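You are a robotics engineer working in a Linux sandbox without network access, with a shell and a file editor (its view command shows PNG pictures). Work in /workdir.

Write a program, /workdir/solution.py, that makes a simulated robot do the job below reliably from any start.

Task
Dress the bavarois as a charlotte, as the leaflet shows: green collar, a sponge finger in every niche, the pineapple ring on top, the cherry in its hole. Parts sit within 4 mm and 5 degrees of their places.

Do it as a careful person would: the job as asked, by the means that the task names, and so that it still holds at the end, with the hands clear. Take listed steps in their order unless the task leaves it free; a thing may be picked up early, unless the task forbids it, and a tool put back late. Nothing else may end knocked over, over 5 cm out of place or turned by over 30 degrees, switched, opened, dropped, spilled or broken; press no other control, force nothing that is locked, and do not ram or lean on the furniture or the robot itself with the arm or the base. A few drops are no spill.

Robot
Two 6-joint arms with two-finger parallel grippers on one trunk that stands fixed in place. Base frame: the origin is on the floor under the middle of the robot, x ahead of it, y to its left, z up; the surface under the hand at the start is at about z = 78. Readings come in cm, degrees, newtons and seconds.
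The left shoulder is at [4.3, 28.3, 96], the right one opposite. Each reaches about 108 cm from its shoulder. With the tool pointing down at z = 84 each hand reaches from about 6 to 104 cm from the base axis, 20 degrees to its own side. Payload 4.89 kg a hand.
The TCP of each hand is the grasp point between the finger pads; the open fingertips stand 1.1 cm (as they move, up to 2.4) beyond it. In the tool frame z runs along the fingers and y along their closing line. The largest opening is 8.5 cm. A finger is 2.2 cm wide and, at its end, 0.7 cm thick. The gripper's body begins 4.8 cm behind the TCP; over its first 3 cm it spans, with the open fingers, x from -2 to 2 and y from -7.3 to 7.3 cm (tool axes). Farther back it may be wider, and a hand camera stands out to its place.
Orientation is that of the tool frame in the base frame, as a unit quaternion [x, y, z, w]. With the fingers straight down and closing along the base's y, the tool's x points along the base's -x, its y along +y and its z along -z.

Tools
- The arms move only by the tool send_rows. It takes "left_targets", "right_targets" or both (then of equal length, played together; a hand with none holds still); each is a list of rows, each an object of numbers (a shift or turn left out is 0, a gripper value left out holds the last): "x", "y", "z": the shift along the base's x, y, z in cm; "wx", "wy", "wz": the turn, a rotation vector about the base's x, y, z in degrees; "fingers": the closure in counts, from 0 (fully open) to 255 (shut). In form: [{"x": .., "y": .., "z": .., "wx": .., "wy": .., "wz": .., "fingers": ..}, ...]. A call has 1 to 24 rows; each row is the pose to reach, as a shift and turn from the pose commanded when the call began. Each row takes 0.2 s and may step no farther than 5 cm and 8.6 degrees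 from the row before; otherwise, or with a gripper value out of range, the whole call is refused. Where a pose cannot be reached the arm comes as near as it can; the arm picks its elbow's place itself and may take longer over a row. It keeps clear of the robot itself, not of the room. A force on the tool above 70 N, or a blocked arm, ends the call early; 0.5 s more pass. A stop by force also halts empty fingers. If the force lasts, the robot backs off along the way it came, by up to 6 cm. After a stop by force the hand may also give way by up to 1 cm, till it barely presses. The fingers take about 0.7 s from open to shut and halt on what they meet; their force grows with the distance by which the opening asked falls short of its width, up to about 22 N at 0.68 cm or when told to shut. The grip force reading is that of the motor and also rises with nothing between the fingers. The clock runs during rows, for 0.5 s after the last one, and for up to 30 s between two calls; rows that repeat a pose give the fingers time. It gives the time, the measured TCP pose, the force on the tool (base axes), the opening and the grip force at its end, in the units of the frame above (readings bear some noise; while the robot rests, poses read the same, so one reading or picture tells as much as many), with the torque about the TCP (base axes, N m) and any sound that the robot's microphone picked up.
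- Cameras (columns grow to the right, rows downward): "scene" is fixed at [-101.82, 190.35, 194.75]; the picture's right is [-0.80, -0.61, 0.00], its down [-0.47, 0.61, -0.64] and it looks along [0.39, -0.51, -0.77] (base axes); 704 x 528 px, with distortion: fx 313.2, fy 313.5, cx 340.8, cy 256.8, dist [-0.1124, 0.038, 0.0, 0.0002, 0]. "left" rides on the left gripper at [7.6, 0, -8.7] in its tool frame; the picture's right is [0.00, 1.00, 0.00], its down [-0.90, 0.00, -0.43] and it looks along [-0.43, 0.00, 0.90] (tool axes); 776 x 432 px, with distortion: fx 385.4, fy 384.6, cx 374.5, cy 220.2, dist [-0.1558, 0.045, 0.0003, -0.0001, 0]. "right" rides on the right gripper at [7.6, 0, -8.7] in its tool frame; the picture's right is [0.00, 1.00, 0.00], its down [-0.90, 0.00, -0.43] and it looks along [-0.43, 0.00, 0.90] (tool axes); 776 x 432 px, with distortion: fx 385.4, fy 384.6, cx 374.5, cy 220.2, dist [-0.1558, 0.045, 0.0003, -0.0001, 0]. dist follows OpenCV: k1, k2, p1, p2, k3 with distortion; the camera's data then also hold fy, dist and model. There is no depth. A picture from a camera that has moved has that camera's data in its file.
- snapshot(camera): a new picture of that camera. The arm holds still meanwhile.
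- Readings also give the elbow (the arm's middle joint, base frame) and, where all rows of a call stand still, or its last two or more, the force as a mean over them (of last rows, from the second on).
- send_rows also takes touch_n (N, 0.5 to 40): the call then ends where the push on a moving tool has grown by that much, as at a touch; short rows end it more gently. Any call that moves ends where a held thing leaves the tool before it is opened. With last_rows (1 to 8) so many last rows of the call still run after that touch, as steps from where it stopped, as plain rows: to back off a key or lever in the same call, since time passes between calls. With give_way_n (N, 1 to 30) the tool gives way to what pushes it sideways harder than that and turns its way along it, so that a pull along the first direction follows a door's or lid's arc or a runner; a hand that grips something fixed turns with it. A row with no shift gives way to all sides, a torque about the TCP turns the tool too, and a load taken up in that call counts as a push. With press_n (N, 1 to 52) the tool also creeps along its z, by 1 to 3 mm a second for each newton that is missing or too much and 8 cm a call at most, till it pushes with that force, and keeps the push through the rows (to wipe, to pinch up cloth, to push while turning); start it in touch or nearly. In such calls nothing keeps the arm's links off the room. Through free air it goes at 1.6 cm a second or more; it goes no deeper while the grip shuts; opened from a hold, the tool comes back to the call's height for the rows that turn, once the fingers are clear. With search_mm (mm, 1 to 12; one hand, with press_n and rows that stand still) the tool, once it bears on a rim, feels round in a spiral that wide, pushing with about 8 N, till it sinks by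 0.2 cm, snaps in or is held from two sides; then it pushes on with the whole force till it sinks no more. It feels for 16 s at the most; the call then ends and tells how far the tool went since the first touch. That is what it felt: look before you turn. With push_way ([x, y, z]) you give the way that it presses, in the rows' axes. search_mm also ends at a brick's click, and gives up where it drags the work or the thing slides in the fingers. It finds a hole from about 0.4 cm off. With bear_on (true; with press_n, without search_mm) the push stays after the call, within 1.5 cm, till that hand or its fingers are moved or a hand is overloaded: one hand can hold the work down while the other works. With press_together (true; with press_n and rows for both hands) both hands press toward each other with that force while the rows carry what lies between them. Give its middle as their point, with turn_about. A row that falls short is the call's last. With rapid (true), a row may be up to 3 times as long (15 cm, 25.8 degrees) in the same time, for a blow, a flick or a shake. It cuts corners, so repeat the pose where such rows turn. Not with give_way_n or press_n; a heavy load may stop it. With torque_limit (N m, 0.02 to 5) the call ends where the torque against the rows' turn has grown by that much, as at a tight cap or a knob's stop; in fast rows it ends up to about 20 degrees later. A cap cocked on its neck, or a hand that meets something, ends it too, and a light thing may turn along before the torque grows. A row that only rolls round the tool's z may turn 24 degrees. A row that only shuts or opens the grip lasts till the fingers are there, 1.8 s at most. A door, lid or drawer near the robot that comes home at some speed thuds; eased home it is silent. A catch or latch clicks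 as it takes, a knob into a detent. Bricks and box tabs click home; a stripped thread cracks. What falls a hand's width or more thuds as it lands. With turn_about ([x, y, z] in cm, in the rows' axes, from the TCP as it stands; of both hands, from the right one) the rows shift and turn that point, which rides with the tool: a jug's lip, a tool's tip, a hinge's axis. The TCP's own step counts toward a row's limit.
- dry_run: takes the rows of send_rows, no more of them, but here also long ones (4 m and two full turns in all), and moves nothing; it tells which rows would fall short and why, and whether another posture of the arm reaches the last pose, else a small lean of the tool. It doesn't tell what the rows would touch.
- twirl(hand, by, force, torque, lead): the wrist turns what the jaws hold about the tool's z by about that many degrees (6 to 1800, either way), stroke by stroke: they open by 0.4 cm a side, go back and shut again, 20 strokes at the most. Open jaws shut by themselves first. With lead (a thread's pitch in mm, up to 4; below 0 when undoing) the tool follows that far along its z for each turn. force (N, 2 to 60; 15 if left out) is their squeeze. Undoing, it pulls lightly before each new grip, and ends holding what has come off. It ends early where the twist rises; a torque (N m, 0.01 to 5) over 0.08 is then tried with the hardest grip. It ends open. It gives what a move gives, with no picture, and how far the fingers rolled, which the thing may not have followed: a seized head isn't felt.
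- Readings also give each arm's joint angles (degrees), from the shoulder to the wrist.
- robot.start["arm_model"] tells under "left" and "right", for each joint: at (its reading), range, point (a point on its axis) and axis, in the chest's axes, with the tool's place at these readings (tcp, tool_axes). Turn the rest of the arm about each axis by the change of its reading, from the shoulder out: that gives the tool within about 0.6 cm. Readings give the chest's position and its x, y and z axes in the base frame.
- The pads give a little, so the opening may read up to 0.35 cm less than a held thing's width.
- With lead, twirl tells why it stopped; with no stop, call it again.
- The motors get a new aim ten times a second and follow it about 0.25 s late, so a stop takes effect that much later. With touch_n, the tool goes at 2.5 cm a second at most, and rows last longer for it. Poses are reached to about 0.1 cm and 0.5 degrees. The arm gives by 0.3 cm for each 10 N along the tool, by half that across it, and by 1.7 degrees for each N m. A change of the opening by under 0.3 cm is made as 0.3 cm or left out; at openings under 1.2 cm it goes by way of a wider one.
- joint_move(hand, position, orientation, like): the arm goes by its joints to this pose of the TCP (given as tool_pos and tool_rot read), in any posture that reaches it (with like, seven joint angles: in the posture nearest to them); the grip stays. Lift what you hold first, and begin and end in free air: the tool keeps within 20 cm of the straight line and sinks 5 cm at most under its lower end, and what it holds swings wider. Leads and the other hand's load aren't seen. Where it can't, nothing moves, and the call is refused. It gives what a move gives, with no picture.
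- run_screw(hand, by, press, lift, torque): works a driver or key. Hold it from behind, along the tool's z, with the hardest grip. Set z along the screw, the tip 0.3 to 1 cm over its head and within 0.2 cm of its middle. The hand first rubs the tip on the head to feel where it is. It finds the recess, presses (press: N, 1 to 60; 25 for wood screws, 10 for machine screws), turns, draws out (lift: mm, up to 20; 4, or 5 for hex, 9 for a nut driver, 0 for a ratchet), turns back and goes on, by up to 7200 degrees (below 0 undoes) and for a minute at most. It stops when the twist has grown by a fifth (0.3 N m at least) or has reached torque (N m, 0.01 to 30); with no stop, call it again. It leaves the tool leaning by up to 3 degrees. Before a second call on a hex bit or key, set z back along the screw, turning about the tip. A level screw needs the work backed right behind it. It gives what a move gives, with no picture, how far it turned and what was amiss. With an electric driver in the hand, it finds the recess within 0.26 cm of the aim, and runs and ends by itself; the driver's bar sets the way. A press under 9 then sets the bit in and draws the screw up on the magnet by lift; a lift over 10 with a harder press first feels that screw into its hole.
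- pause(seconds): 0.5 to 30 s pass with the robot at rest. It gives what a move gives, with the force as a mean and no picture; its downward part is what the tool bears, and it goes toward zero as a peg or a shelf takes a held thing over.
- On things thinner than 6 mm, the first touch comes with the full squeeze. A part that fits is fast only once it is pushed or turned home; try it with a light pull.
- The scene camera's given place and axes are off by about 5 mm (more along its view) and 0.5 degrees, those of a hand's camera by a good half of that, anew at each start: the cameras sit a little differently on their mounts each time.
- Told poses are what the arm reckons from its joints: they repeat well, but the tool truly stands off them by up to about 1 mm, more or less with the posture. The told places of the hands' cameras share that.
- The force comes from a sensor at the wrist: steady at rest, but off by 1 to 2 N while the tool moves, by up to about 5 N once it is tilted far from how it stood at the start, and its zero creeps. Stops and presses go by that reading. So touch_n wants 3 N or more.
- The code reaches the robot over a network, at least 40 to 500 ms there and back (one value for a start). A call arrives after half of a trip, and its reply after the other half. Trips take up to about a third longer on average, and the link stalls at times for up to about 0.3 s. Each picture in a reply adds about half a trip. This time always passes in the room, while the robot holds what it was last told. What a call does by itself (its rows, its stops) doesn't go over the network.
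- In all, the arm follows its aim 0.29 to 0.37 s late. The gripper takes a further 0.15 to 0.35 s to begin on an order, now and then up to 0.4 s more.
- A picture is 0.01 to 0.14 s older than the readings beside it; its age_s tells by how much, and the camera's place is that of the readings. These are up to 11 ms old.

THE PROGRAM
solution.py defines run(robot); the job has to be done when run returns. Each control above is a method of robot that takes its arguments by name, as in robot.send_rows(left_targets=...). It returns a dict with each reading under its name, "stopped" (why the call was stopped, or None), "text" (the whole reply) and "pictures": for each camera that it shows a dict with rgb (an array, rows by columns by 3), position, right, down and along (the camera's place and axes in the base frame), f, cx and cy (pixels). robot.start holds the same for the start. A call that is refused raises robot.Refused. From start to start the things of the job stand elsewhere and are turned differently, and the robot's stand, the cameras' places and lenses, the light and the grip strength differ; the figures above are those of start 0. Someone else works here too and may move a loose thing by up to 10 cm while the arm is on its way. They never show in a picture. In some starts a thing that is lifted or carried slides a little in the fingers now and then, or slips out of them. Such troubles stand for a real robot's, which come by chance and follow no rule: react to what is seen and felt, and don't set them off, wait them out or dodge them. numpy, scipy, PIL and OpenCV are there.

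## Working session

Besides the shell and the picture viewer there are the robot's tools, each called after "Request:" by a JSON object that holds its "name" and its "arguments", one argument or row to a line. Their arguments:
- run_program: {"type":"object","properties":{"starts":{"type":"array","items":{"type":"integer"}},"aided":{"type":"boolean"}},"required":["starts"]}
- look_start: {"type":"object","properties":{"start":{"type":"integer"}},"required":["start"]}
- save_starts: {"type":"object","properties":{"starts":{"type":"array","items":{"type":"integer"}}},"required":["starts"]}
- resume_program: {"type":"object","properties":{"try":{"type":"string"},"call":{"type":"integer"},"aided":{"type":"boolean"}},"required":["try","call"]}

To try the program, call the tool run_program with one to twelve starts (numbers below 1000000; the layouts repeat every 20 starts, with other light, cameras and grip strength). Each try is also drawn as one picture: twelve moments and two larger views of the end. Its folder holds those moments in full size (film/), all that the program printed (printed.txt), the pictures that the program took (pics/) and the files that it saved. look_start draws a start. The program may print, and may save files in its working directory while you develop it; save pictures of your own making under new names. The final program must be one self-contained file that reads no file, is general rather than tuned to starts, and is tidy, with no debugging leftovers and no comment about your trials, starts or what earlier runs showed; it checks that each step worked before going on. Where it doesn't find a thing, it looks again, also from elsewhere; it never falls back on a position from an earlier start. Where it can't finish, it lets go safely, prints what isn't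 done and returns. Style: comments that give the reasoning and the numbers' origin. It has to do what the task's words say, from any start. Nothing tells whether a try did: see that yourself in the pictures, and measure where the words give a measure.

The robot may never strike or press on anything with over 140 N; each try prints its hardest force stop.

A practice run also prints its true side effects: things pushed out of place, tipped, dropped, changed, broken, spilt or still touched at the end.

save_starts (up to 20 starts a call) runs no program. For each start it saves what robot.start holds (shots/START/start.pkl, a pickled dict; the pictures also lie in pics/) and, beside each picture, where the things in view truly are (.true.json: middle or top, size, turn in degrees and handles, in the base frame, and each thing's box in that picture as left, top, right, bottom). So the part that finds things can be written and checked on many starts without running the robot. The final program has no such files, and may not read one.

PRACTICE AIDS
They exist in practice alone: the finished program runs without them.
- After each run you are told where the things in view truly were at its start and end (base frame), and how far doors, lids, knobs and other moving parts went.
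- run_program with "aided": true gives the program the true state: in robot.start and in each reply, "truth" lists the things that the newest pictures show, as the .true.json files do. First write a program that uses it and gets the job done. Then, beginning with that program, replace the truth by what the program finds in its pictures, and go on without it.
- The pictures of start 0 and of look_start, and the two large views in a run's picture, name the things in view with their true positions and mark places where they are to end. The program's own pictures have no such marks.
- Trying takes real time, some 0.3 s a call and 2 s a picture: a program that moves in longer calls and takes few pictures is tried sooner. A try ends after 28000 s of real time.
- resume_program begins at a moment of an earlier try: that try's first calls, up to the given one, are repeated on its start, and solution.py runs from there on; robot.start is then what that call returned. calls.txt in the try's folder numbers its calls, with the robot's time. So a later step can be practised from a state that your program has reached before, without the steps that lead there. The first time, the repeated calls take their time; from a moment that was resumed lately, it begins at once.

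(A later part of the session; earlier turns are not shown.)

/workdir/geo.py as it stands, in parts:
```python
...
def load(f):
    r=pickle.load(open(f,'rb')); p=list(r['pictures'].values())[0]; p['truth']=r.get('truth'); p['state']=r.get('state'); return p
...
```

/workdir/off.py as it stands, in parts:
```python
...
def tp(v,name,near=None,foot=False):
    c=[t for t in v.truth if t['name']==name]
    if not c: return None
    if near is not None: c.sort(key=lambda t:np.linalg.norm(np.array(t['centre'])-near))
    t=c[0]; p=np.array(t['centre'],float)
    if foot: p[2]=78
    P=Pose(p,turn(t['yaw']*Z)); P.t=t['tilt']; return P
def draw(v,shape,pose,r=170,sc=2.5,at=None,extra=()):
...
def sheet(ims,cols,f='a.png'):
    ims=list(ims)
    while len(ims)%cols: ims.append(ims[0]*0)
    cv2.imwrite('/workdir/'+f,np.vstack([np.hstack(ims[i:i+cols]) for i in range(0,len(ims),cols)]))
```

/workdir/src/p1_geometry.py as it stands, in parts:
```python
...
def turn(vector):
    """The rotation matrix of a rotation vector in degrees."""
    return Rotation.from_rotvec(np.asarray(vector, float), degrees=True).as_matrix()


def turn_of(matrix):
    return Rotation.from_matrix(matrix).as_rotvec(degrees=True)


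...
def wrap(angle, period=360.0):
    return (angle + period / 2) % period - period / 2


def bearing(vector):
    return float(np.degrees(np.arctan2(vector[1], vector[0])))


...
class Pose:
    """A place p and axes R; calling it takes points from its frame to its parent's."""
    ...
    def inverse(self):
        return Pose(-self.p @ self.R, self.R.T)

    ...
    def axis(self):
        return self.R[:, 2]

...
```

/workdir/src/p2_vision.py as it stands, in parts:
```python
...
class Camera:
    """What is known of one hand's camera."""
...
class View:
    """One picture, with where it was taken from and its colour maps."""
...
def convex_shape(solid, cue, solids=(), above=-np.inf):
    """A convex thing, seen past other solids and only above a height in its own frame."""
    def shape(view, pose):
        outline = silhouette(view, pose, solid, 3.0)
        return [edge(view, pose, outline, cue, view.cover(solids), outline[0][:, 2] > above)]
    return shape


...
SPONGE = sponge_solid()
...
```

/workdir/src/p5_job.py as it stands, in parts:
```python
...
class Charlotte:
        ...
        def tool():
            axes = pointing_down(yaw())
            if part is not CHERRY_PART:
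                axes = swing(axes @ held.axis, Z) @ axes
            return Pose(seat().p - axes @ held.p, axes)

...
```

```bash
cd /workdir && ls runs/010_start22 | grep -v '^v' && du -sh runs/010_start22 && cut -c1-230 runs/010_start22/log.txt | head -90
```

```text
calls.txt
film
film.png
log.txt
pics
printed.txt
solution.py
402M	runs/010_start22
  31.6 #5 bearings dish P([70.37 -2.6  78.  ] ax [0. 0. 1.]) -84 holder P([68.89 21.64 78.01] ax [0. 0. 1.]) -90 collar [ 66.4  -39.75  79.6 ] pineapple ring [ 79.35 -20.85  79.1 ] cherry [ 56.95 -19.8   79.5 ]
  69.8 #11 calibrate left(w 8.52 f 0.0) fit([70.96 -2.13 77.99] yaw -84.9 tilt 0.0 sup 0.95 n 904)  [err [-0.04 -0.23] yaw -85.0 tilt 0] mount [0.3  0.18 0.04] [-0.23  0.22 -0.11]
 107.7 #17 calibrate right(w 8.52 f 0.1) fit([71.13 -1.89 77.99] yaw -84.8 tilt 0.0 sup 0.94 n 925)  [err [0.13 0.01] yaw -85.0 tilt 0] mount [-0.42  0.03 -0.31] [-0.46 -0.02  0.1 ]
 124.0 #20 measure collar fit([ 66.57 -40.09  80.04] yaw -1.7 tilt 7.8 sup 0.69 n 378)  [err [ 0.17  0.01 -0.06] yaw -37.0 tilt 8]
 128.5 #21 check collar fit([ 66.6  -40.06  80.  ] yaw -1.7 tilt 7.8 sup 0.92 n 191) 0.04  [err [ 0.2   0.04 -0.1 ] yaw -37.0 tilt 8]
 132.7 #22 check collar fit([ 66.59 -40.06  80.  ] yaw -1.7 tilt 7.8 sup 0.91 n 198) 0.04  [err [ 0.19  0.04 -0.1 ] yaw -37.0 tilt 8]
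 134.4    call right 1 255 [67.04, -47.22, 81.64] w 0.32 f 36.4 F [0.7, 0.8, 1.4]  
 134.4 #22 took right(w 0.32 f 36.4) collar 
 142.6 #23 in hand right(w 0.24 f 36.6) collar fit([71.28 -2.07 88.71] yaw -0.5 tilt 8.8 sup 0.45 n 83) P([0.   6.92 2.44] ax [ 0. -0. -1.]) P([-0.12  6.7   2.62] ax [-0.05 -0.14 -0.99])  [err [ 0.18 -0.07  0.91] yaw -32.0 tilt 3]
 142.6 #23 track 1v fit([71.19 -1.92 77.99] yaw -84.8 tilt 0.0 sup 0.94 n 104)  [err [ 0.19 -0.02] yaw -85.0 tilt 0]
 148.8    call right 10 None [71.46, -8.26, 85.64] w 0.24 f 35.9 F [0.5, 0.3, 0.9] stopped in row 9 (right hand): the force on the tool changed by as much as  
 148.8 #23 lowered right(w 0.24 f 35.9) [-0.01 -0.07  0.23] 
 162.4 #25 track 2v fit([71.11 -1.51 77.99] yaw -84.4 tilt 0.0 sup 0.96 n 263)  [err [0.11 0.09] yaw -84.0 tilt 0]
 162.4 #25 misfit collar fit([71.12 -1.45 81.59] yaw -83.8 tilt 1.1 sup 0.92 n 239) 0.30  [err [ 0.12  0.05 -0.31] yaw -33.0 tilt 0]
 162.4 #25 setback collar the collar is not on its ledge 
 224.6 #34 measure collar fit([71.21 -1.48 81.69] yaw -7.4 tilt 1.2 sup 0.62 n 283)  [err [ 0.21  0.02 -0.21] yaw -33.0 tilt 0]
 277.2 #42 measure collar fit([71.21 -1.5  81.69] yaw -3.4 tilt 1.4 sup 0.63 n 289)  [err [ 0.21 -0.   -0.21] yaw -33.0 tilt 0]
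 328.0 #50 measure collar fit([71.2  -1.49 81.71] yaw -1.7 tilt 1.3 sup 0.60 n 282)  [err [ 0.2   0.01 -0.19] yaw -33.0 tilt 0]
 328.0 #50 setback collar the collar is not to be found 
 386.0 #58 measure collar fit([71.2 -1.5 81.7] yaw -1.5 tilt 1.1 sup 0.62 n 292)  [err [ 0.2  0.  -0.2] yaw -33.0 tilt 0]
 438.5 #66 measure collar fit([71.21 -1.48 81.69] yaw -1.3 tilt 1.2 sup 0.62 n 291)  [err [ 0.21  0.02 -0.21] yaw -33.0 tilt 0]
 489.5 #74 measure collar fit([71.21 -1.51 81.71] yaw 2.8 tilt 1.4 sup 0.63 n 293)  [err [ 0.21 -0.01 -0.19] yaw -33.0 tilt 0]
 489.5 #74 setback collar the collar is not to be found 
 547.1 #82 measure collar fit([71.21 -1.48 81.67] yaw 1.8 tilt 1.0 sup 0.65 n 294)  [err [ 0.21  0.02 -0.23] yaw -33.0 tilt 0]
 599.5 #90 measure collar fit([71.22 -1.48 81.69] yaw -12.2 tilt 1.1 sup 0.63 n 295)  [err [ 0.22  0.02 -0.21] yaw -33.0 tilt 0]
 650.4 #98 measure collar fit([71.2  -1.5  81.73] yaw -5.7 tilt 1.4 sup 0.62 n 283)  [err [ 0.2   0.   -0.17] yaw -33.0 tilt 0]
 650.4 #98 setback collar the collar is not to be found 
 708.2 #106 measure collar fit([71.22 -1.47 81.67] yaw -3.0 tilt 1.2 sup 0.65 n 296)  [err [ 0.22  0.03 -0.23] yaw -33.0 tilt 0]
 760.7 #114 measure collar fit([71.22 -1.47 81.69] yaw -8.8 tilt 1.2 sup 0.61 n 280)  [err [ 0.22  0.03 -0.21] yaw -33.0 tilt 0]
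 811.6 #122 measure collar fit([71.21 -1.48 81.69] yaw -2.4 tilt 1.3 sup 0.62 n 292)  [err [ 0.21  0.02 -0.21] yaw -33.0 tilt 0]
 811.6 #122 setback collar the collar is not to be found 
 832.6 #125 measure pineapple ring fit([ 79.69 -20.75  79.21] yaw 1.3 tilt 10.9 sup 0.90 n 182)  [err [0.09 0.05 0.01] yaw 164.0 tilt 10]
 837.5 #126 check pineapple ring fit([ 79.63 -20.76  79.22] yaw 1.3 tilt 10.9 sup 0.96 n 128) 0.05  [err [0.03 0.04 0.02] yaw 164.0 tilt 10]
 841.6 #127 check pineapple ring fit([ 79.58 -20.76  79.21] yaw 1.3 tilt 10.9 sup 0.97 n 157) 0.11  [err [-0.02  0.04  0.01] yaw 164.0 tilt 10]
 865.2    call right 1 42 [79.99, -20.79, 80.46] w 7.12 f 0.7 F [-0.1, 0.8, 0.7]  
 871.9    call right 1 44 [79.99, -20.79, 80.47] w 7.08 f 1.6 F [-0.4, 0.8, 0.4]  
 871.9 #127 took right(w 7.08 f 1.6) pineapple ring 
 879.2 #128 in hand right(w 7.08 f 0.9) pineapple ring fit([71.1  -1.4  89.17] yaw 1.1 tilt 2.9 sup 0.90 n 114) P([-0.    0.    1.24] ax [-0. -0. -1.]) P([0.01 0.05 1.56] ax [ 0.05  0.01 -1.  ])  [err [ 0.1   0.1  -0.23] yaw 165.0
 879.2 #128 track 1v fit([71.11 -1.49 77.99] yaw -84.4 tilt 0.0 sup 0.97 n 105)  [err [0.11 0.11] yaw -84.0 tilt 0]
 884.6 #128 lowered right(w 7.08 f 1.3) [ 0.04 -0.04 -0.04] 
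 898.1 #130 track 2v fit([71.11 -1.52 77.99] yaw -84.4 tilt 0.0 sup 0.96 n 265)  [err [0.11 0.08] yaw -84.0 tilt 0]
 898.1 #130 misfit pineapple ring fit([71.13 -1.53 85.48] yaw -84.4 tilt 0.0 sup 0.85 n 208) 0.02  [err [ 0.03  0.07 -0.02] yaw 165.0 tilt 0]
 914.0 #132 holder left(w 8.52 f 0.1) fit([69.45 22.3  77.98] yaw -90.2 tilt 0.0 sup 1.00 n 214)  [err [-0.05 -0.2 ] yaw -90.0 tilt 0]
 914.0 #132 slot 0 fit([66.7  31.49 83.03] yaw -88.7 tilt 0.6 sup 0.84 n 64)  [err [-0.   -0.21  0.03] yaw -90.0 tilt 0]
 914.0 #132 slot 1 fit([72.26 31.46 83.03] yaw -89.0 tilt 0.8 sup 1.00 n 51)  [err [-0.04 -0.24  0.03] yaw -90.0 tilt 0]
 914.0 #132 slot 2 fit([66.67 26.88 83.03] yaw -88.3 tilt 0.2 sup 0.88 n 55)  [err [-0.03 -0.22  0.03] yaw -90.0 tilt 0]
 914.0 #132 slot 3 fit([72.22 26.9  83.03] yaw -88.9 tilt 0.5 sup 0.94 n 63)  [err [-0.08 -0.2   0.03] yaw -90.0 tilt 0]
 914.0 #132 slot 4 fit([66.63 22.3  83.03] yaw -88.7 tilt 0.4 sup 0.96 n 51)  [err [-0.07 -0.2   0.03] yaw -90.0 tilt 0]
 914.0 #132 slot 5 fit([72.21 22.31 83.03] yaw -89.5 tilt 0.3 sup 0.91 n 59)  [err [-0.09 -0.19  0.03] yaw -90.0 tilt 0]
 914.0 #132 slot 6 fit([66.63 17.71 83.03] yaw -89.9 tilt 0.5 sup 0.96 n 52)  [err [-0.07 -0.19  0.03] yaw -90.0 tilt 0]
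 914.0 #132 slot 7 fit([72.22 17.74 83.03] yaw -89.6 tilt 0.6 sup 0.94 n 61)  [err [-0.08 -0.16  0.03] yaw -90.0 tilt 0]
 914.0 #132 slot 8 fit([66.67 13.1  83.03] yaw -91.1 tilt 1.2 sup 0.63 n 48)  [err [-0.03 -0.2   0.03] yaw -90.0 tilt 0]
 914.0 #132 slot 9 fit([72.22 13.15 83.03] yaw -89.9 tilt 0.9 sup 0.81 n 45)  [err [-0.08 -0.15  0.03] yaw -90.0 tilt 0]
 919.7 #133 holder check fit([69.43 22.36 77.98] yaw -90.2 tilt 0.0 sup 1.00 n 54) 0.05  [err [-0.07 -0.14] yaw -90.0 tilt 0]
 919.7 #133 slot 1 fit([72.24 31.48 83.03] yaw -90.1 tilt 0.5 sup 0.93 n 51)  [err [-0.06 -0.22  0.03] yaw -90.0 tilt 0]
 925.4    call left 1 221 [72.29, 31.5, 87.88] w 1.2 f 1.1 F [-0.1, 0.0, 0.6]  
 925.4 #133 took left(w 1.2 f 1.1) sponge finger 
 933.2 #134 in hand left(w 1.2 f 0.5) sponge finger fit([71.61 -7.38 92.78] yaw -174.5 tilt 2.1 sup 0.84 n 51) P([0.  0.  4.9] ax [-0.  0. -1.]) P([ 0.07 -0.14  5.07] ax [-0.04  0.   -1.  ])  [err [-0.29 -0.18 -0.22] yaw -174.0 ti
 933.2 #134 track 1v fit([71.   -1.75 77.99] yaw -84.7 tilt 0.0 sup 1.00 n 116)  [err [ 0.   -0.15] yaw -84.0 tilt 0]
 940.3    call left 15 None [71.41, -7.35, 89.67] w 1.2 f 0.8 F [0.0, 0.1, 0.4] stopped in row 8 (left hand): the force on the tool changed by as much as w 
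 940.3 #134 lowered left(w 1.2 f 0.8) [-0.    0.01  1.46] 
 940.3 #134 setback sponge finger 1 the part does not go down to its seat 
 970.6 #136 holder left(w 8.48 f 0.0) fit([69.46 22.32 77.98] yaw -90.2 tilt 0.0 sup 1.00 n 224)  [err [-0.04 -0.18] yaw -90.0 tilt 0]
 970.6 #136 slot 0 fit([66.71 31.5  83.03] yaw -88.9 tilt 0.6 sup 0.92 n 68)  [err [ 0.01 -0.2   0.03] yaw -90.0 tilt 0]
 970.6 #136 slot 1 fit([72.3  31.49 83.03] yaw -89.1 tilt 0.5 sup 0.90 n 54)  [err [ 0.   -0.21  0.03] yaw -90.0 tilt 0]
 970.6 #136 slot 2 fit([66.67 26.9  83.03] yaw -89.0 tilt 0.2 sup 0.91 n 57)  [err [-0.03 -0.2   0.03] yaw -90.0 tilt 0]
 970.6 #136 slot 3 fit([72.23 26.91 83.03] yaw -88.8 tilt 0.4 sup 0.88 n 60)  [err [-0.07 -0.19  0.03] yaw -90.0 tilt 0]
 970.6 #136 slot 4 fit([66.62 22.33 83.03] yaw -89.2 tilt 0.7 sup 0.86 n 50)  [err [-0.08 -0.17  0.03] yaw -90.0 tilt 0]
 970.6 #136 slot 5 fit([72.21 22.33 83.03] yaw -89.3 tilt 0.4 sup 0.93 n 59)  [err [-0.09 -0.17  0.03] yaw -90.0 tilt 0]
 970.6 #136 slot 6 fit([66.64 17.75 83.03] yaw -90.4 tilt 0.2 sup 0.89 n 60)  [err [-0.06 -0.15  0.03] yaw -90.0 tilt 0]
 970.6 #136 slot 7 fit([72.22 17.75 83.03] yaw -89.6 tilt 0.4 sup 0.97 n 60)  [err [-0.08 -0.15  0.03] yaw -90.0 tilt 0]
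 970.6 #136 slot 8 fit([66.63 13.25 83.03] yaw -90.4 tilt 2.2 sup 0.73 n 55)  [err [-0.07 -0.05  0.03] yaw -90.0 tilt 0]
 970.6 #136 slot 9 fit([72.24 13.16 83.03] yaw -89.9 tilt 0.7 sup 0.75 n 41)  [err [-0.06 -0.14  0.03] yaw -90.0 tilt 0]
 976.2 #137 holder check fit([69.44 22.35 77.98] yaw -90.2 tilt 0.0 sup 1.00 n 54) 0.03  [err [-0.06 -0.15] yaw -90.0 tilt 0]
 976.2 #137 slot 1 fit([72.28 31.5  83.03] yaw -89.4 tilt 0.5 sup 0.91 n 48)  [err [-0.02 -0.2   0.03] yaw -90.0 tilt 0]
 982.1    call left 1 221 [72.32, 31.54, 87.96] w 1.2 f 0.4 F [0.0, -0.2, 0.9]  
 985.5    call left 1 222 [72.32, 31.54, 87.96] w 1.2 f 3.0 F [0.0, -0.4, 0.8]  
 985.5 #137 took left(w 1.2 f 3.0) sponge finger 
 993.4 #138 in hand left(w 1.2 f 3.4) sponge finger fit([71.44 -7.61 92.74] yaw -174.6 tilt 2.0 sup 0.80 n 49) P([ 0.  -0.   4.9] ax [-0.  0. -1.]) P([ 0.07 -0.13  5.14] ax [-0.03  0.   -1.  ])  [err [-0.26 -0.11 -0.26] yaw -174.0
 993.4 #138 track 1v fit([71.   -1.75 77.99] yaw -84.7 tilt 0.0 sup 0.99 n 122)  [err [-0.   -0.15] yaw -84.0 tilt 0]
1000.1    call left 15 None [71.49, -7.39, 89.89] w 1.2 f 3.4 F [-0.1, 0.0, 1.4] stopped in row 7 (left hand): the force on the tool changed by as much as w 
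1000.1 #138 lowered left(w 1.2 f 3.4) [ 0.06 -0.01  1.61] 
1000.1 #138 setback sponge finger 1 the part does not go down to its seat 
1030.0 #140 holder left(w 8.52 f 0.1) fit([69.46 22.33 77.98] yaw -90.2 tilt 0.0 sup 1.00 n 223)  [err [-0.04 -0.17] yaw -90.0 tilt 0]
1030.0 #140 slot 0 fit([66.71 31.51 83.03] yaw -88.7 tilt 0.6 sup 0.92 n 67)  [err [ 0.01 -0.19  0.03] yaw -90.0 tilt 0]
1030.0 #140 slot 1 fit([72.23 31.53 83.02] yaw -89.0 tilt 0.7 sup 0.89 n 53)  [err [ 0.03 -0.17  0.02] yaw -90.0 tilt 0]
1030.0 #140 slot 2 fit([66.67 26.92 83.03] yaw -88.6 tilt 0.1 sup 0.93 n 56)  [err [-0.03 -0.18  0.03] yaw -90.0 tilt 0]
1030.0 #140 slot 3 fit([72.24 26.92 83.03] yaw -88.7 tilt 0.2 sup 0.94 n 62)  [err [-0.06 -0.18  0.03] yaw -90.0 tilt 0]
1030.0 #140 slot 4 fit([66.62 22.33 83.03] yaw -89.5 tilt 0.7 sup 0.93 n 51)  [err [-0.08 -0.17  0.03] yaw -90.0 tilt 0]
1030.0 #140 slot 5 fit([72.22 22.34 83.03] yaw -89.3 tilt 0.6 sup 0.90 n 58)  [err [-0.08 -0.16  0.03] yaw -90.0 tilt 0]
```

```bash
cd /workdir && grep -v ' slot \| holder ' runs/010_start22/log.txt | awk '$1>900' | grep -v 'measure\|call left 1 2\|took' | cut -c1-280 | awk 'NR<75'
```

```text
 933.2 #134 in hand left(w 1.2 f 0.5) sponge finger fit([71.61 -7.38 92.78] yaw -174.5 tilt 2.1 sup 0.84 n 51) P([0.  0.  4.9] ax [-0.  0. -1.]) P([ 0.07 -0.14  5.07] ax [-0.04  0.   -1.  ])  [err [-0.29 -0.18 -0.22] yaw -174.0 tilt 1]
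 933.2 #134 track 1v fit([71.   -1.75 77.99] yaw -84.7 tilt 0.0 sup 1.00 n 116)  [err [ 0.   -0.15] yaw -84.0 tilt 0]
 940.3    call left 15 None [71.41, -7.35, 89.67] w 1.2 f 0.8 F [0.0, 0.1, 0.4] stopped in row 8 (left hand): the force on the tool changed by as much as w 
 940.3 #134 lowered left(w 1.2 f 0.8) [-0.    0.01  1.46] 
 940.3 #134 setback sponge finger 1 the part does not go down to its seat 
 993.4 #138 in hand left(w 1.2 f 3.4) sponge finger fit([71.44 -7.61 92.74] yaw -174.6 tilt 2.0 sup 0.80 n 49) P([ 0.  -0.   4.9] ax [-0.  0. -1.]) P([ 0.07 -0.13  5.14] ax [-0.03  0.   -1.  ])  [err [-0.26 -0.11 -0.26] yaw -174.0 tilt 1]
 993.4 #138 track 1v fit([71.   -1.75 77.99] yaw -84.7 tilt 0.0 sup 0.99 n 122)  [err [-0.   -0.15] yaw -84.0 tilt 0]
1000.1    call left 15 None [71.49, -7.39, 89.89] w 1.2 f 3.4 F [-0.1, 0.0, 1.4] stopped in row 7 (left hand): the force on the tool changed by as much as w 
1000.1 #138 lowered left(w 1.2 f 3.4) [ 0.06 -0.01  1.61] 
1000.1 #138 setback sponge finger 1 the part does not go down to its seat 
1049.2 #142 in hand left(w 1.2 f 3.2) sponge finger fit([71.38 -7.56 92.75] yaw -174.3 tilt 2.0 sup 0.87 n 53) P([-0.   0.   4.9] ax [-0.  0. -1.]) P([ 0.07 -0.1   5.1 ] ax [-0.04 -0.01 -1.  ])  [err [-0.32 -0.16 -0.25] yaw -174.0 tilt 0]
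1049.2 #142 track 1v fit([71.   -1.75 77.99] yaw -84.7 tilt 0.0 sup 0.99 n 123)  [err [-0.   -0.15] yaw -84.0 tilt 0]
1056.0    call left 15 None [71.4, -7.36, 89.87] w 1.2 f 3.7 F [-0.5, -0.3, 1.8] stopped in row 8 (left hand): the force on the tool changed by as much as w 
1056.0 #142 lowered left(w 1.2 f 3.7) [-0.01 -0.    1.63] 
1056.0 #142 setback sponge finger 1 the part does not go down to its seat 
1105.6 #146 in hand left(w 1.2 f 0.9) sponge finger fit([74.68 -6.2  92.84] yaw -138.5 tilt 2.3 sup 0.85 n 51) P([ 0.  -0.   4.9] ax [-0.  0. -1.]) P([ 0.07 -0.12  5.04] ax [-0.04  0.01 -1.  ])  [err [-0.32 -0.3  -0.16] yaw -138.0 tilt 0]
1105.6 #146 track 1v fit([70.98 -1.73 77.99] yaw -84.7 tilt 0.0 sup 0.99 n 123)  [err [-0.02 -0.13] yaw -84.0 tilt 0]
1112.6    call left 15 None [74.64, -6.11, 89.68] w 1.2 f 1.4 F [-0.4, -0.4, 1.0] stopped in row 8 (left hand): the force on the tool changed by as much as w 
1112.6 #146 lowered left(w 1.2 f 1.4) [ 0.01 -0.04  1.5 ] 
1112.6 #146 setback sponge finger 2 the part does not go down to its seat 
1162.2 #150 in hand left(w 1.2 f 1.6) sponge finger fit([74.62 -6.16 92.86] yaw -138.8 tilt 2.8 sup 0.89 n 55) P([ 0.  -0.   4.9] ax [-0.  0. -1.]) P([ 0.07 -0.13  5.  ] ax [-0.04 -0.   -1.  ])  [err [-0.28 -0.26 -0.14] yaw -139.0 tilt 1]
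1162.2 #150 track 1v fit([71.   -1.72 77.99] yaw -84.6 tilt 0.0 sup 0.99 n 124)  [err [-0.   -0.12] yaw -84.0 tilt 0]
1169.2    call left 15 None [74.68, -6.06, 89.82] w 1.2 f 1.3 F [-0.1, -0.2, 0.6] stopped in row 8 (left hand): the force on the tool changed by as much as w 
1169.2 #150 lowered left(w 1.2 f 1.3) [ 0.07 -0.03  1.69] 
1169.2 #150 setback sponge finger 2 the part does not go down to its seat 
1222.3 #154 in hand left(w 1.2 f 3.4) sponge finger fit([74.65 -6.1  92.84] yaw -138.8 tilt 1.9 sup 0.89 n 54) P([0.  0.  4.9] ax [-0.  0. -1.]) P([ 0.06 -0.11  5.  ] ax [-0.03  0.   -1.  ])  [err [-0.35 -0.3  -0.16] yaw -139.0 tilt 0]
1222.3 #154 track 1v fit([70.98 -1.72 77.99] yaw -84.6 tilt 0.0 sup 0.99 n 124)  [err [-0.02 -0.12] yaw -84.0 tilt 0]
1229.1    call left 15 None [74.66, -6.05, 89.85] w 1.2 f 3.1 F [-0.4, -0.4, 2.3] stopped in row 7 (left hand): the force on the tool changed by as much as w 
1229.1 #154 lowered left(w 1.2 f 3.1) [ 0.02 -0.01  1.72] 
1229.1 #154 setback sponge finger 2 the part does not go down to its seat 
1278.7 #158 in hand left(w 1.2 f 2.5) sponge finger fit([76.44 -3.06 92.93] yaw -102.7 tilt 2.0 sup 0.85 n 51) P([0.  0.  4.9] ax [-0.  0. -1.]) P([ 0.04 -0.12  4.94] ax [-0.03  0.   -1.  ])  [err [-0.16 -0.46 -0.07] yaw -103.0 tilt 0]
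1278.7 #158 track 1v fit([70.94 -1.71 77.99] yaw -84.5 tilt 0.0 sup 0.99 n 126)  [err [-0.06 -0.11] yaw -84.0 tilt 0]
1285.4    call left 15 None [76.46, -3.06, 89.9] w 1.2 f 2.9 F [-0.4, -0.4, 2.2] stopped in row 6 (left hand): the force on the tool changed by as much as w 
1285.4 #158 lowered left(w 1.2 f 2.9) [ 0.05 -0.02  1.82] 
1285.4 #158 setback sponge finger 3 the part does not go down to its seat 
1334.9 #162 in hand left(w 1.2 f 1.9) sponge finger fit([76.43 -3.05 92.92] yaw -102.3 tilt 2.6 sup 0.82 n 49) P([-0.   0.   4.9] ax [-0.  0. -1.]) P([ 0.06 -0.15  4.95] ax [-0.04  0.01 -1.  ])  [err [-0.17 -0.45 -0.08] yaw -103.0 tilt 1]
1334.9 #162 track 1v fit([70.97 -1.69 77.99] yaw -84.4 tilt 0.0 sup 0.99 n 125)  [err [-0.03 -0.09] yaw -84.0 tilt 0]
1341.8    call left 15 None [76.46, -3.04, 89.77] w 1.2 f 2.0 F [-0.4, 0.1, 1.0] stopped in row 7 (left hand): the force on the tool changed by as much as w 
1341.8 #162 lowered left(w 1.2 f 2.0) [-0.    0.01  1.69] 
1341.8 #162 setback sponge finger 3 the part does not go down to its seat 
1391.1 #166 in hand left(w 1.2 f 2.8) sponge finger fit([76.48 -3.02 92.92] yaw -102.6 tilt 2.6 sup 0.83 n 50) P([-0.   0.   4.9] ax [-0.  0. -1.]) P([ 0.06 -0.14  4.96] ax [-0.04  0.01 -1.  ])  [err [-0.12 -0.42 -0.08] yaw -103.0 tilt 1]
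1391.1 #166 track 1v fit([70.97 -1.71 77.99] yaw -84.5 tilt 0.0 sup 0.99 n 127)  [err [-0.03 -0.11] yaw -84.0 tilt 0]
1398.0    call left 15 None [76.47, -3.04, 89.87] w 1.2 f 3.0 F [0.0, -0.1, 1.0] stopped in row 7 (left hand): the force on the tool changed by as much as w 
1398.0 #166 lowered left(w 1.2 f 3.0) [0.01 0.03 1.77] 
1398.0 #166 setback sponge finger 3 the part does not go down to its seat 
1451.0 #170 in hand left(w 1.2 f 2.0) sponge finger fit([76.1   0.57 92.34] yaw -66.2 tilt 2.2 sup 0.86 n 56) P([ 0.  -0.   4.9] ax [ 0. -0. -1.]) P([ 0.17 -0.12  5.52] ax [-0.03 -0.02 -1.  ])  [err [-0.   -0.33 -0.66] yaw -66.0 tilt 1]
1451.0 #170 track 1v fit([70.97 -1.75 77.99] yaw -84.5 tilt 0.0 sup 0.99 n 123)  [err [-0.03 -0.15] yaw -84.0 tilt 0]
1459.3 #170 lowered left(w 1.2 f 2.0) [-0.03  0.01 -0.02] 
1463.3 #171 track 1v fit([70.98 -1.75 77.99] yaw -84.4 tilt 0.0 sup 0.99 n 127)  [err [-0.02 -0.15] yaw -84.0 tilt 0]
1463.3 #171 niche 3 fit([76.17  0.5  83.17] yaw 114.4 tilt 1.5 sup 0.56 n 18) P([-0.02  0.1   0.03] ax [-0.01  0.02  1.  ])  [err [-0.23 -0.2   0.07] yaw -66.0 tilt 0]
1481.1 #173 in hand left(w 1.2 f 3.5) sponge finger fit([73.73  3.2  92.36] yaw -30.5 tilt 2.9 sup 0.95 n 60) P([0.  0.  4.9] ax [ 0. -0. -1.]) P([ 0.14 -0.08  5.56] ax [-0.04 -0.02 -1.  ])  [err [ 0.03 -0.2  -0.64] yaw -30.0 tilt 1]
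1481.1 #173 track 1v fit([70.97 -1.73 77.99] yaw -84.4 tilt 0.0 sup 0.99 n 121)  [err [-0.03 -0.13] yaw -84.0 tilt 0]
1489.5 #173 lowered left(w 1.2 f 3.3) [-0.   -0.02  0.  ] 
1493.5 #174 track 1v fit([70.98 -1.76 77.99] yaw -84.5 tilt 0.0 sup 0.99 n 116)  [err [-0.02 -0.16] yaw -84.0 tilt 0]
1493.5 #174 niche 4 fit([73.92  3.25 83.12] yaw 149.4 tilt 0.7 sup 0.65 n 15) P([ 0.02 -0.06 -0.01] ax [ 0.01 -0.01  1.  ])  [err [ 0.02 -0.05  0.02] yaw -30.0 tilt 0]
1513.2 #176 in hand left(w 1.2 f 0.8) sponge finger fit([70.4   3.84 92.81] yaw -174.3 tilt 1.9 sup 0.62 n 38) P([ 0.  -0.   4.9] ax [-0.  0. -1.]) P([ 0.06 -0.12  5.11] ax [-0.03 -0.01 -1.  ])  [err [-0.2  -0.06 -0.19] yaw -174.0 tilt 1]
1513.2 #176 track 1v fit([70.98 -1.71 77.99] yaw -84.4 tilt 0.0 sup 0.99 n 113)  [err [-0.02 -0.11] yaw -84.0 tilt 0]
1520.9    call left 15 None [70.34, 4.2, 88.96] w 1.2 f 0.8 F [0.5, -0.3, 0.8] stopped in row 11 (left hand): the force on the tool changed by as much as  
1520.9 #176 lowered left(w 1.2 f 0.8) [0.04 0.04 0.71] 
1520.9 #176 setback sponge finger 6 the part does not go down to its seat 
1573.3 #180 in hand left(w 1.2 f 2.8) sponge finger fit([70.36  3.92 92.9 ] yaw -174.4 tilt 2.8 sup 0.60 n 38) P([0.  0.  4.9] ax [-0.  0. -1.]) P([ 0.07 -0.12  5.  ] ax [-0.04 -0.01 -1.  ])  [err [-0.34 -0.18 -0.2 ] yaw -174.0 tilt 1]
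1573.3 #180 track 1v fit([70.97 -1.71 77.99] yaw -84.5 tilt 0.0 sup 0.99 n 112)  [err [-0.03 -0.11] yaw -84.0 tilt 0]
1580.0    call left 15 None [70.22, 4.17, 89.82] w 1.2 f 2.8 F [-0.1, -0.5, 2.1] stopped in row 7 (left hand): the force on the tool changed by as much as w 
1580.0 #180 lowered left(w 1.2 f 2.8) [-0.03  0.01  1.69] 
1580.0 #180 setback sponge finger 6 the part does not go down to its seat 
1628.7 #184 in hand left(w 1.2 f 3.3) sponge finger fit([70.32  3.85 92.81] yaw -174.4 tilt 2.9 sup 0.62 n 39) P([0.  0.  4.9] ax [-0.  0. -1.]) P([ 0.07 -0.1   5.05] ax [-0.05 -0.01 -1.  ])  [err [-0.28 -0.15 -0.19] yaw -174.0 tilt 0]
1628.7 #184 track 1v fit([70.97 -1.74 77.99] yaw -84.5 tilt 0.0 sup 0.99 n 112)  [err [-0.03 -0.14] yaw -84.0 tilt 0]
1635.5    call left 15 None [70.24, 4.13, 89.82] w 1.2 f 3.2 F [0.1, -0.6, 1.8] stopped in row 7 (left hand): the force on the tool changed by as much as w 
1635.5 #184 lowered left(w 1.2 f 3.2) [ 0.02 -0.01  1.64] 
1635.5 #184 setback sponge finger 6 the part does not go down to its seat 
1684.0 #188 in hand left(w 1.2 f 1.6) sponge finger fit([67.01  2.44 92.86] yaw -138.6 tilt 2.7 sup 0.83 n 52) P([ 0.  -0.   4.9] ax [-0.  0. -1.]) P([ 0.1  -0.13  5.03] ax [-0.04 -0.01 -1.  ])  [err [-0.29 -0.36 -0.14] yaw -139.0 tilt 1]
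1684.0 #188 track 1v fit([70.92 -1.71 77.99] yaw -84.5 tilt 0.0 sup 0.99 n 109)  [err [-0.08 -0.11] yaw -84.0 tilt 0]
1690.9    call left 15 None [66.99, 2.69, 89.89] w 1.2 f 1.5 F [-0.3, -0.1, 0.5] stopped in row 7 (left hand): the force on the tool changed by as much as w 
1690.9 #188 lowered left(w 1.2 f 1.5) [0.06 0.04 1.72] 
```

```bash
cd /workdir && ls runs/010_start22/pics | head; ls runs/010_start22/pics | wc -l; ls runs/010_start22/ | grep -c '^v'; df -h . | tail -1; tail -30 runs/010_start22/log.txt | cut -c1-250
```

```text
000_left.json
000_left.png
000_right.json
000_right.png
000_scene.json
000_scene.png
005_left.json
005_left.png
011_right.json
011_right.png
894
444
/dev/vda        252G  2.5G   79G   4% /
2846.8 #331 measure cherry fit([71.1  -1.55 85.59] yaw 1.1 tilt 2.9 sup 0.67 n 67)  [err [ 0.    0.05 -0.31] yaw 8.0 tilt 180]
2898.4 #339 measure cherry fit([94.18 -5.96 81.58] yaw 0.7 tilt 0.9 sup 0.12 n 10)  [err [23.08 -4.36 -4.32] yaw 8.0 tilt 180]
2912.6 #342 measure cherry fit([93.44 -4.64 81.13] yaw -2.4 tilt 3.3 sup 0.21 n 13)  [err [22.34 -3.04 -4.77] yaw 8.0 tilt 180]
2926.8 #345 measure cherry fit([96.02 -4.57 78.63] yaw 0.4 tilt 0.1 sup 0.21 n 11)  [err [24.92 -2.97 -7.27] yaw 8.0 tilt 180]
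2942.7 #348 measure cherry fit([71.14 -1.51 85.61] yaw -1.1 tilt 6.5 sup 0.65 n 71)  [err [ 0.04  0.09 -0.29] yaw 8.0 tilt 180]
2958.4 #351 measure cherry fit([71.12 -1.52 85.6 ] yaw -1.3 tilt 2.2 sup 0.68 n 72)  [err [ 0.02  0.08 -0.3 ] yaw 8.0 tilt 180]
2958.4 #351 setback cherry the cherry is not to be found 
3016.3 #359 measure cherry fit([93.19 -7.29 82.53] yaw -0.2 tilt 0.9 sup 0.21 n 11)  [err [22.09 -5.69 -3.37] yaw 8.0 tilt 180]
3034.8 #363 measure cherry fit([89.82  3.58 84.22] yaw -1.8 tilt 5.8 sup 0.52 n 32)  [err [18.72  5.18 -1.68] yaw 8.0 tilt 180]
3048.9 #366 measure cherry fit([89.82  3.6  84.23] yaw 1.6 tilt 2.7 sup 0.54 n 35)  [err [18.72  5.2  -1.67] yaw 8.0 tilt 180]
3102.0 #374 measure cherry fit([89.82  3.59 84.21] yaw -0.1 tilt 2.1 sup 0.52 n 35)  [err [18.72  5.19 -1.69] yaw 8.0 tilt 180]
3116.2 #377 measure cherry fit([71.13 -1.53 85.55] yaw 1.7 tilt 12.0 sup 0.65 n 61)  [err [ 0.03  0.07 -0.35] yaw 8.0 tilt 180]
3130.3 #380 measure cherry fit([71.12 -1.54 85.57] yaw -0.1 tilt 4.3 sup 0.60 n 64)  [err [ 0.02  0.06 -0.33] yaw 8.0 tilt 180]
3181.5 #388 measure cherry fit([93.41 -7.14 82.3 ] yaw -0.3 tilt 3.2 sup 0.17 n 9)  [err [22.31 -5.54 -3.6 ] yaw 8.0 tilt 180]
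3199.9 #392 measure cherry fit([71.11 -1.55 85.6 ] yaw -0.3 tilt 4.3 sup 0.68 n 60)  [err [ 0.01  0.05 -0.3 ] yaw 8.0 tilt 180]
3214.2 #395 measure cherry fit([71.16 -1.54 85.55] yaw -1.0 tilt 8.7 sup 0.66 n 70)  [err [ 0.06  0.06 -0.35] yaw 8.0 tilt 180]
3214.2 #395 setback cherry the cherry is not to be found 
3272.0 #403 measure cherry fit([93.19 -7.25 82.55] yaw -0.2 tilt 2.2 sup 0.17 n 10)  [err [22.09 -5.65 -3.35] yaw 8.0 tilt 180]
3286.4 #406 measure cherry fit([93.46 -4.66 81.08] yaw 0.6 tilt 1.9 sup 0.21 n 12)  [err [22.36 -3.06 -4.82] yaw 8.0 tilt 180]
3300.6 #409 measure cherry fit([96.12 -4.6  78.32] yaw 1.3 tilt 0.4 sup 0.17 n 9)  [err [25.02 -3.   -7.58] yaw 8.0 tilt 180]
3314.7 #412 measure cherry fit([89.81  3.59 84.22] yaw -0.2 tilt 1.8 sup 0.52 n 34)  [err [18.71  5.19 -1.68] yaw 8.0 tilt 180]
3329.1 #415 measure cherry fit([89.81  3.57 84.24] yaw 1.2 tilt 2.2 sup 0.54 n 35)  [err [18.71  5.17 -1.66] yaw 8.0 tilt 180]
3382.3 #423 measure cherry fit([89.8   3.58 84.22] yaw 1.5 tilt 2.8 sup 0.52 n 35)  [err [18.7   5.18 -1.68] yaw 8.0 tilt 180]
3396.5 #426 measure cherry fit([71.12 -1.52 85.58] yaw 0.6 tilt 1.9 sup 0.64 n 60)  [err [ 0.02  0.08 -0.32] yaw 8.0 tilt 180]
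3410.8 #429 measure cherry fit([71.1  -1.57 85.65] yaw 0.8 tilt 0.8 sup 0.60 n 59)  [err [-0.    0.03 -0.25] yaw 8.0 tilt 180]
3461.9 #437 measure cherry fit([93.96 -5.92 82.29] yaw 0.3 tilt 1.8 sup 0.20 n 11)  [err [22.86 -4.32 -3.61] yaw 8.0 tilt 180]
3482.1 #441 measure cherry fit([71.15 -1.51 85.58] yaw 0.5 tilt 3.0 sup 0.69 n 70)  [err [ 0.05  0.09 -0.32] yaw 8.0 tilt 180]
3497.7 #444 measure cherry fit([71.15 -1.51 85.56] yaw -2.1 tilt 11.3 sup 0.68 n 73)  [err [ 0.05  0.09 -0.34] yaw 8.0 tilt 180]
3497.7 #444 setback cherry the cherry is not to be found 
3509.7 END cpu 90 pics 444
```

```bash
cd /workdir && cat >> off.py <<'E'
def ld(run,n):
    d=glob.glob(f'/workdir/runs/{run:03}_*')[0] if isinstance(run,int) else '/workdir/runs/'+run
    r=pickle.load(open(f'{d}/v{n:03}.pkl','rb')); p=dict(r['picture']); p['rgb']=cv2.imdecode(p['rgb'],1)
    C=Camera(p,Pose()); C.on_tool=Pose(*r['on_tool']); C.error=Pose(*r['error']); C.woods=list(r['woods'])
    v=View(p,C,r['opening']); v.rgb=p['rgb']; v.truth=r['truth']; v.hand=r['hand']; v.r=r
    v.dish=Pose(*r['dish']) if r['dish'] else None; v.holder=Pose(*r['holder']) if r['holder'] else None
    return v
E
cat > t8.py <<'E'
exec(open('off.py').read())
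ims=[]
sh=convex_shape(SPONGE,'sponge')
for n in (134,158,170):
    v=ld(10,n); P=v.tool@Pose((0,0,4.9),turn(180*Y))
    t=tp(v,'sponge finger',P.p); print(n,v.tool.inverse()(t.p),t.t)
    ims.append(draw(v,sh,P,110,2.6))
sheet(ims,3)
E
python t8.py
```

```text
134 [-0.23  0.01  4.85] 1
158 [-0.44 -0.18  4.87] 0
170 [0.47 0.02 4.86] 1
```

View /workdir/a.png

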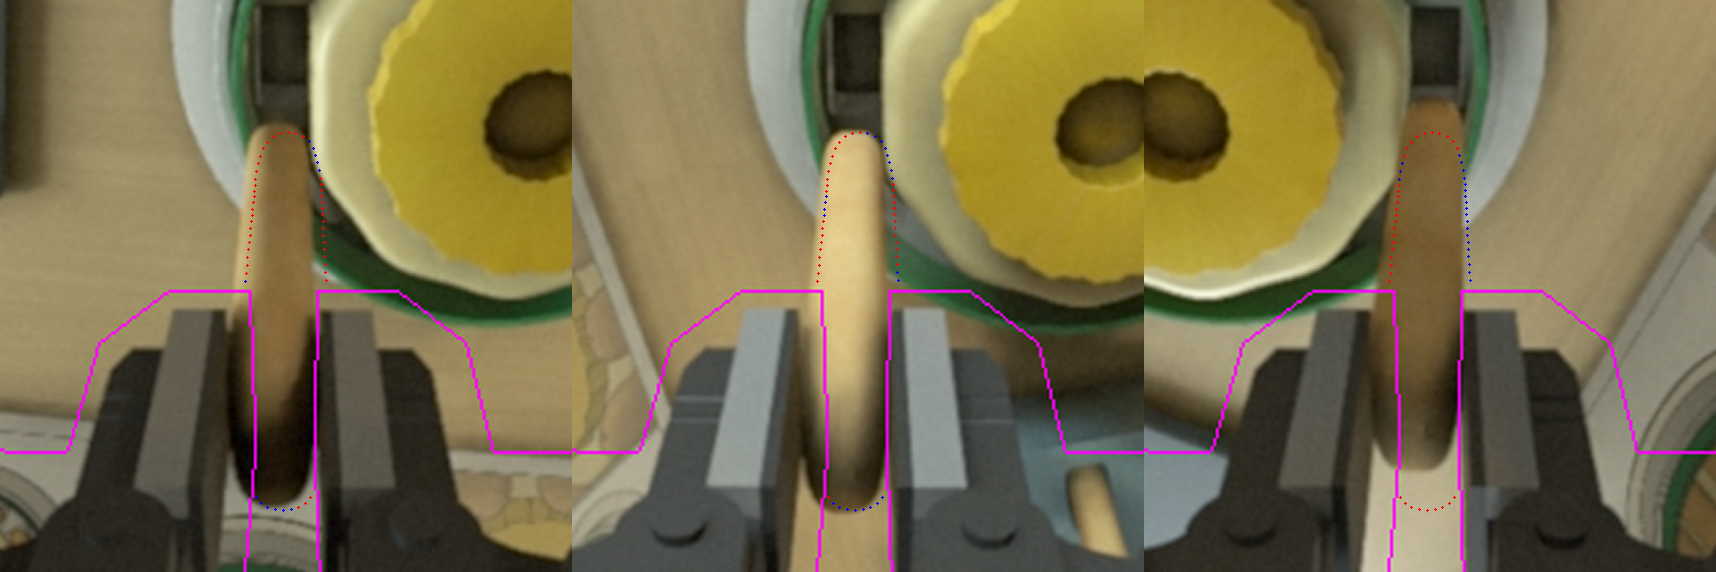

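```bash
cd /workdir && cat > t9.py <<'E'
exec(open('off.py').read())
import re
for l in open('runs/010_start22/log.txt'):
    if 'in hand left' in l or ('holder check' in l):
        n=int(re.search(r'#(\d+)',l).group(1)); v=ld(10,n)
        if 'holder check' in l:
            P=v.tool@Pose((0,0,4.9+4.5)); t=tp(v,'sponge finger',P.p); print('   pre',n,'yaw %.0f'%wrap(bearing(v.tool.R[:,1])-90),t.p-P.p,t.t,turn_of(v.tool.R@turn(180*Y))[:2],end=' | ')
        else:
            P=v.tool@Pose((0,0,4.9),turn(180*Y)); t=tp(v,'sponge finger',P.p)
            print(n,'yaw %.0f'%wrap(bearing(v.tool.R[:,1])-90),'base',t.p-P.p,'tool',v.tool.inverse()(t.p),t.t,v.tool.axis[:2]*57.3)
E
python t9.py
```

```text
   pre 133 yaw 89 [0.29 0.26 0.02] 0 [-0.03  0.32] | 134 yaw 6 base [0.23 0.03 0.05] tool [-0.23  0.01  4.85] 1 [-0.07 -0.05]
   pre 137 yaw 90 [ 0.31  0.29 -0.06] 0 [-0.34  0.35] | 138 yaw 5 base [ 0.21 -0.03  0.02] tool [-0.2  -0.05  4.88] 1 [-0.13 -0.21]
   pre 141 yaw 90 [ 0.16  0.28 -0.02] 0 [-0.26  0.38] | 142 yaw 6 base [0.26 0.06 0.05] tool [-0.27  0.03  4.85] 0 [ 0.02 -0.02]
   pre 145 yaw 90 [0.23 0.35 0.03] 0 [-0.22 -0.01] | 146 yaw 41 base [0.35 0.17 0.02] tool [-0.37 -0.1   4.88] 0 [-0.19  0.08]
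   pre 149 yaw 90 [0.24 0.29 0.01] 0 [-0.04  0.02] | 150 yaw 41 base [0.3  0.11 0.04] tool [-0.3  -0.11  4.86] 1 [-0.31 -0.32]
   pre 153 yaw 90 [0.28 0.42 0.02] 0 [-0.    0.44] | 154 yaw 41 base [0.38 0.18 0.06] tool [-0.4  -0.12  4.84] 0 [-0.12  0.12]
   pre 157 yaw 90 [0.22 0.33 0.01] 0 [-0.27 -0.1 ] | 158 yaw 77 base [0.27 0.39 0.02] tool [-0.44 -0.18  4.87] 0 [ 0.05 -0.12]
   pre 161 yaw 90 [ 0.19  0.35 -0.07] 0 [-0.15  0.14] | 162 yaw 78 base [0.3  0.36 0.04] tool [-0.42 -0.22  4.86] 1 [-0.08 -0.21]
   pre 165 yaw 90 [ 0.35  0.5  -0.01] 0 [-0.24  0.44] | 166 yaw 77 base [0.25 0.34 0.02] tool [-0.39 -0.17  4.88] 1 [ 0.   -0.28]
   pre 169 yaw -90 [ 0.14  0.46 -0.07] 0 [0.03 0.1 ] | 170 yaw -66 base [-0.17  0.44  0.04] tool [0.47 0.02 4.86] 1 [0.12 0.23]
   pre 172 yaw -90 [-0.02  0.46 -0.05] 0 [-0.12 -0.33] | 173 yaw -31 base [-0.19  0.21 -0.02] tool [0.27 0.08 4.93] 1 [0.03 0.29]
   pre 175 yaw 90 [ 0.25  0.28 -0.01] 0 [-0.39  0.1 ] | 176 yaw 6 base [ 0.15 -0.06 -0.02] tool [-0.14 -0.08  4.92] 1 [ 0.05 -0.14]
   pre 179 yaw 90 [0.22 0.33 0.05] 0 [-0.07  0.15] | 180 yaw 6 base [0.28 0.06 0.1 ] tool [-0.29  0.03  4.8 ] 1 [-0.11  0.24]
   pre 183 yaw 90 [ 0.18  0.35 -0.01] 0 [-0.46  0.08] | 184 yaw 6 base [0.22 0.04 0.04] tool [-0.22  0.02  4.86] 0 [-0.02 -0.12]
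   pre 187 yaw 90 [ 0.14  0.32 -0.02] 0 [-0.11 -0.02] | 188 yaw 41 base [0.3  0.2  0.01] tool [-0.35 -0.05  4.88] 1 [-0.3  -0.16]
   pre 191 yaw 90 [ 0.13  0.33 -0.04] 0 [-0.24  0.19] | 192 yaw 41 base [0.29 0.18 0.05] tool [-0.34 -0.06  4.85] 1 [ 0.16 -0.01]
   pre 195 yaw 90 [ 0.12  0.33 -0.02] 0 [-0.04  0.31] | 196 yaw 42 base [0.31 0.11 0.04] tool [-0.3  -0.12  4.85] 1 [-0.28 -0.28]
   pre 199 yaw 90 [ 0.18  0.37 -0.08] 0 [-0.27  0.33] | 200 yaw 78 base [0.18 0.34 0.06] tool [-0.37 -0.1   4.84] 1 [-0.13  0.23]
   pre 203 yaw 90 [-0.01  0.45 -0.05] 0 [-0.44 -0.07] | 204 yaw 78 base [0.22 0.28 0.02] tool [-0.32 -0.15  4.88] 1 [-0.01 -0.12]
   pre 207 yaw 90 [ 0.14  0.43 -0.03] 0 [-0.39  0.45] | 208 yaw 77 base [0.18 0.29 0.06] tool [-0.32 -0.11  4.84] 1 [-0.25  0.04]
   pre 211 yaw -90 [-0.04  0.49 -0.07] 0 [-0.17 -0.14] | 212 yaw -67 base [-0.12  0.35 -0.03] tool [0.36 0.03 4.93] 0 [0.36 0.01]
   pre 215 yaw -90 [-0.1   0.41 -0.01] 0 [-0.09 -0.29] | 216 yaw -66 base [-0.13  0.26 -0.02] tool [ 0.29 -0.02  4.92] 1 [0.02 0.15]
   pre 219 yaw -90 [-0.15  0.26  0.  ] 0 [ 0.04 -0.25] | 220 yaw -66 base [-0.14  0.16  0.03] tool [ 0.21 -0.06  4.87] 1 [0.14 0.3 ]
   pre 223 yaw -90 [ 0.05  0.43 -0.03] 0 [-0.01  0.11] | 224 yaw -31 base [-0.12  0.18 -0.04] tool [0.19 0.09 4.94] 1 [0.25 0.22]
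```

```bash
cd /workdir && cat > t8.py <<'E'
exec(open('off.py').read())
ims=[]
sh=convex_shape(SPONGE,'sponge')
for n in (134,158,170):
    v=ld(10,n); P=v.tool@Pose((0,0,4.9),turn(180*Y))
    t=tp(v,'sponge finger',P.p); t.p+=(0,-0.15,0); print([x for x in v.truth if x['name']=='sponge finger' and x['centre'][2]>90])
    ims.append(draw(v,sh,t,110,2.6))
for n,k in ((131,0),(131,3),(132,4)):
    v=ld(10,n); t=tp(v,'sponge finger',np.array([66.7+5.6*(k%2),31.7-4.6*(k//2),83])); t.p+=(-0.04,-0.2,0)
    ims.append(draw(v,sh,t,65,4.4))
sheet(ims,3)
E
python t8.py
```

```text
[{'name': 'sponge finger', 'centre': [71.9, -7.2, 93.0], 'size': [2.6, 1.2, 8.5], 'yaw': -174.0, 'tilt': 1, 'foot_top_z': [88.7, 97.3]}]
[{'name': 'sponge finger', 'centre': [76.6, -2.6, 93.0], 'size': [2.6, 1.2, 8.5], 'yaw': -103.0, 'tilt': 0, 'foot_top_z': [88.7, 97.2]}]
[{'name': 'sponge finger', 'centre': [76.1, 0.9, 93.0], 'size': [2.6, 1.2, 8.5], 'yaw': -66.0, 'tilt': 1, 'foot_top_z': [88.7, 97.2]}]
```

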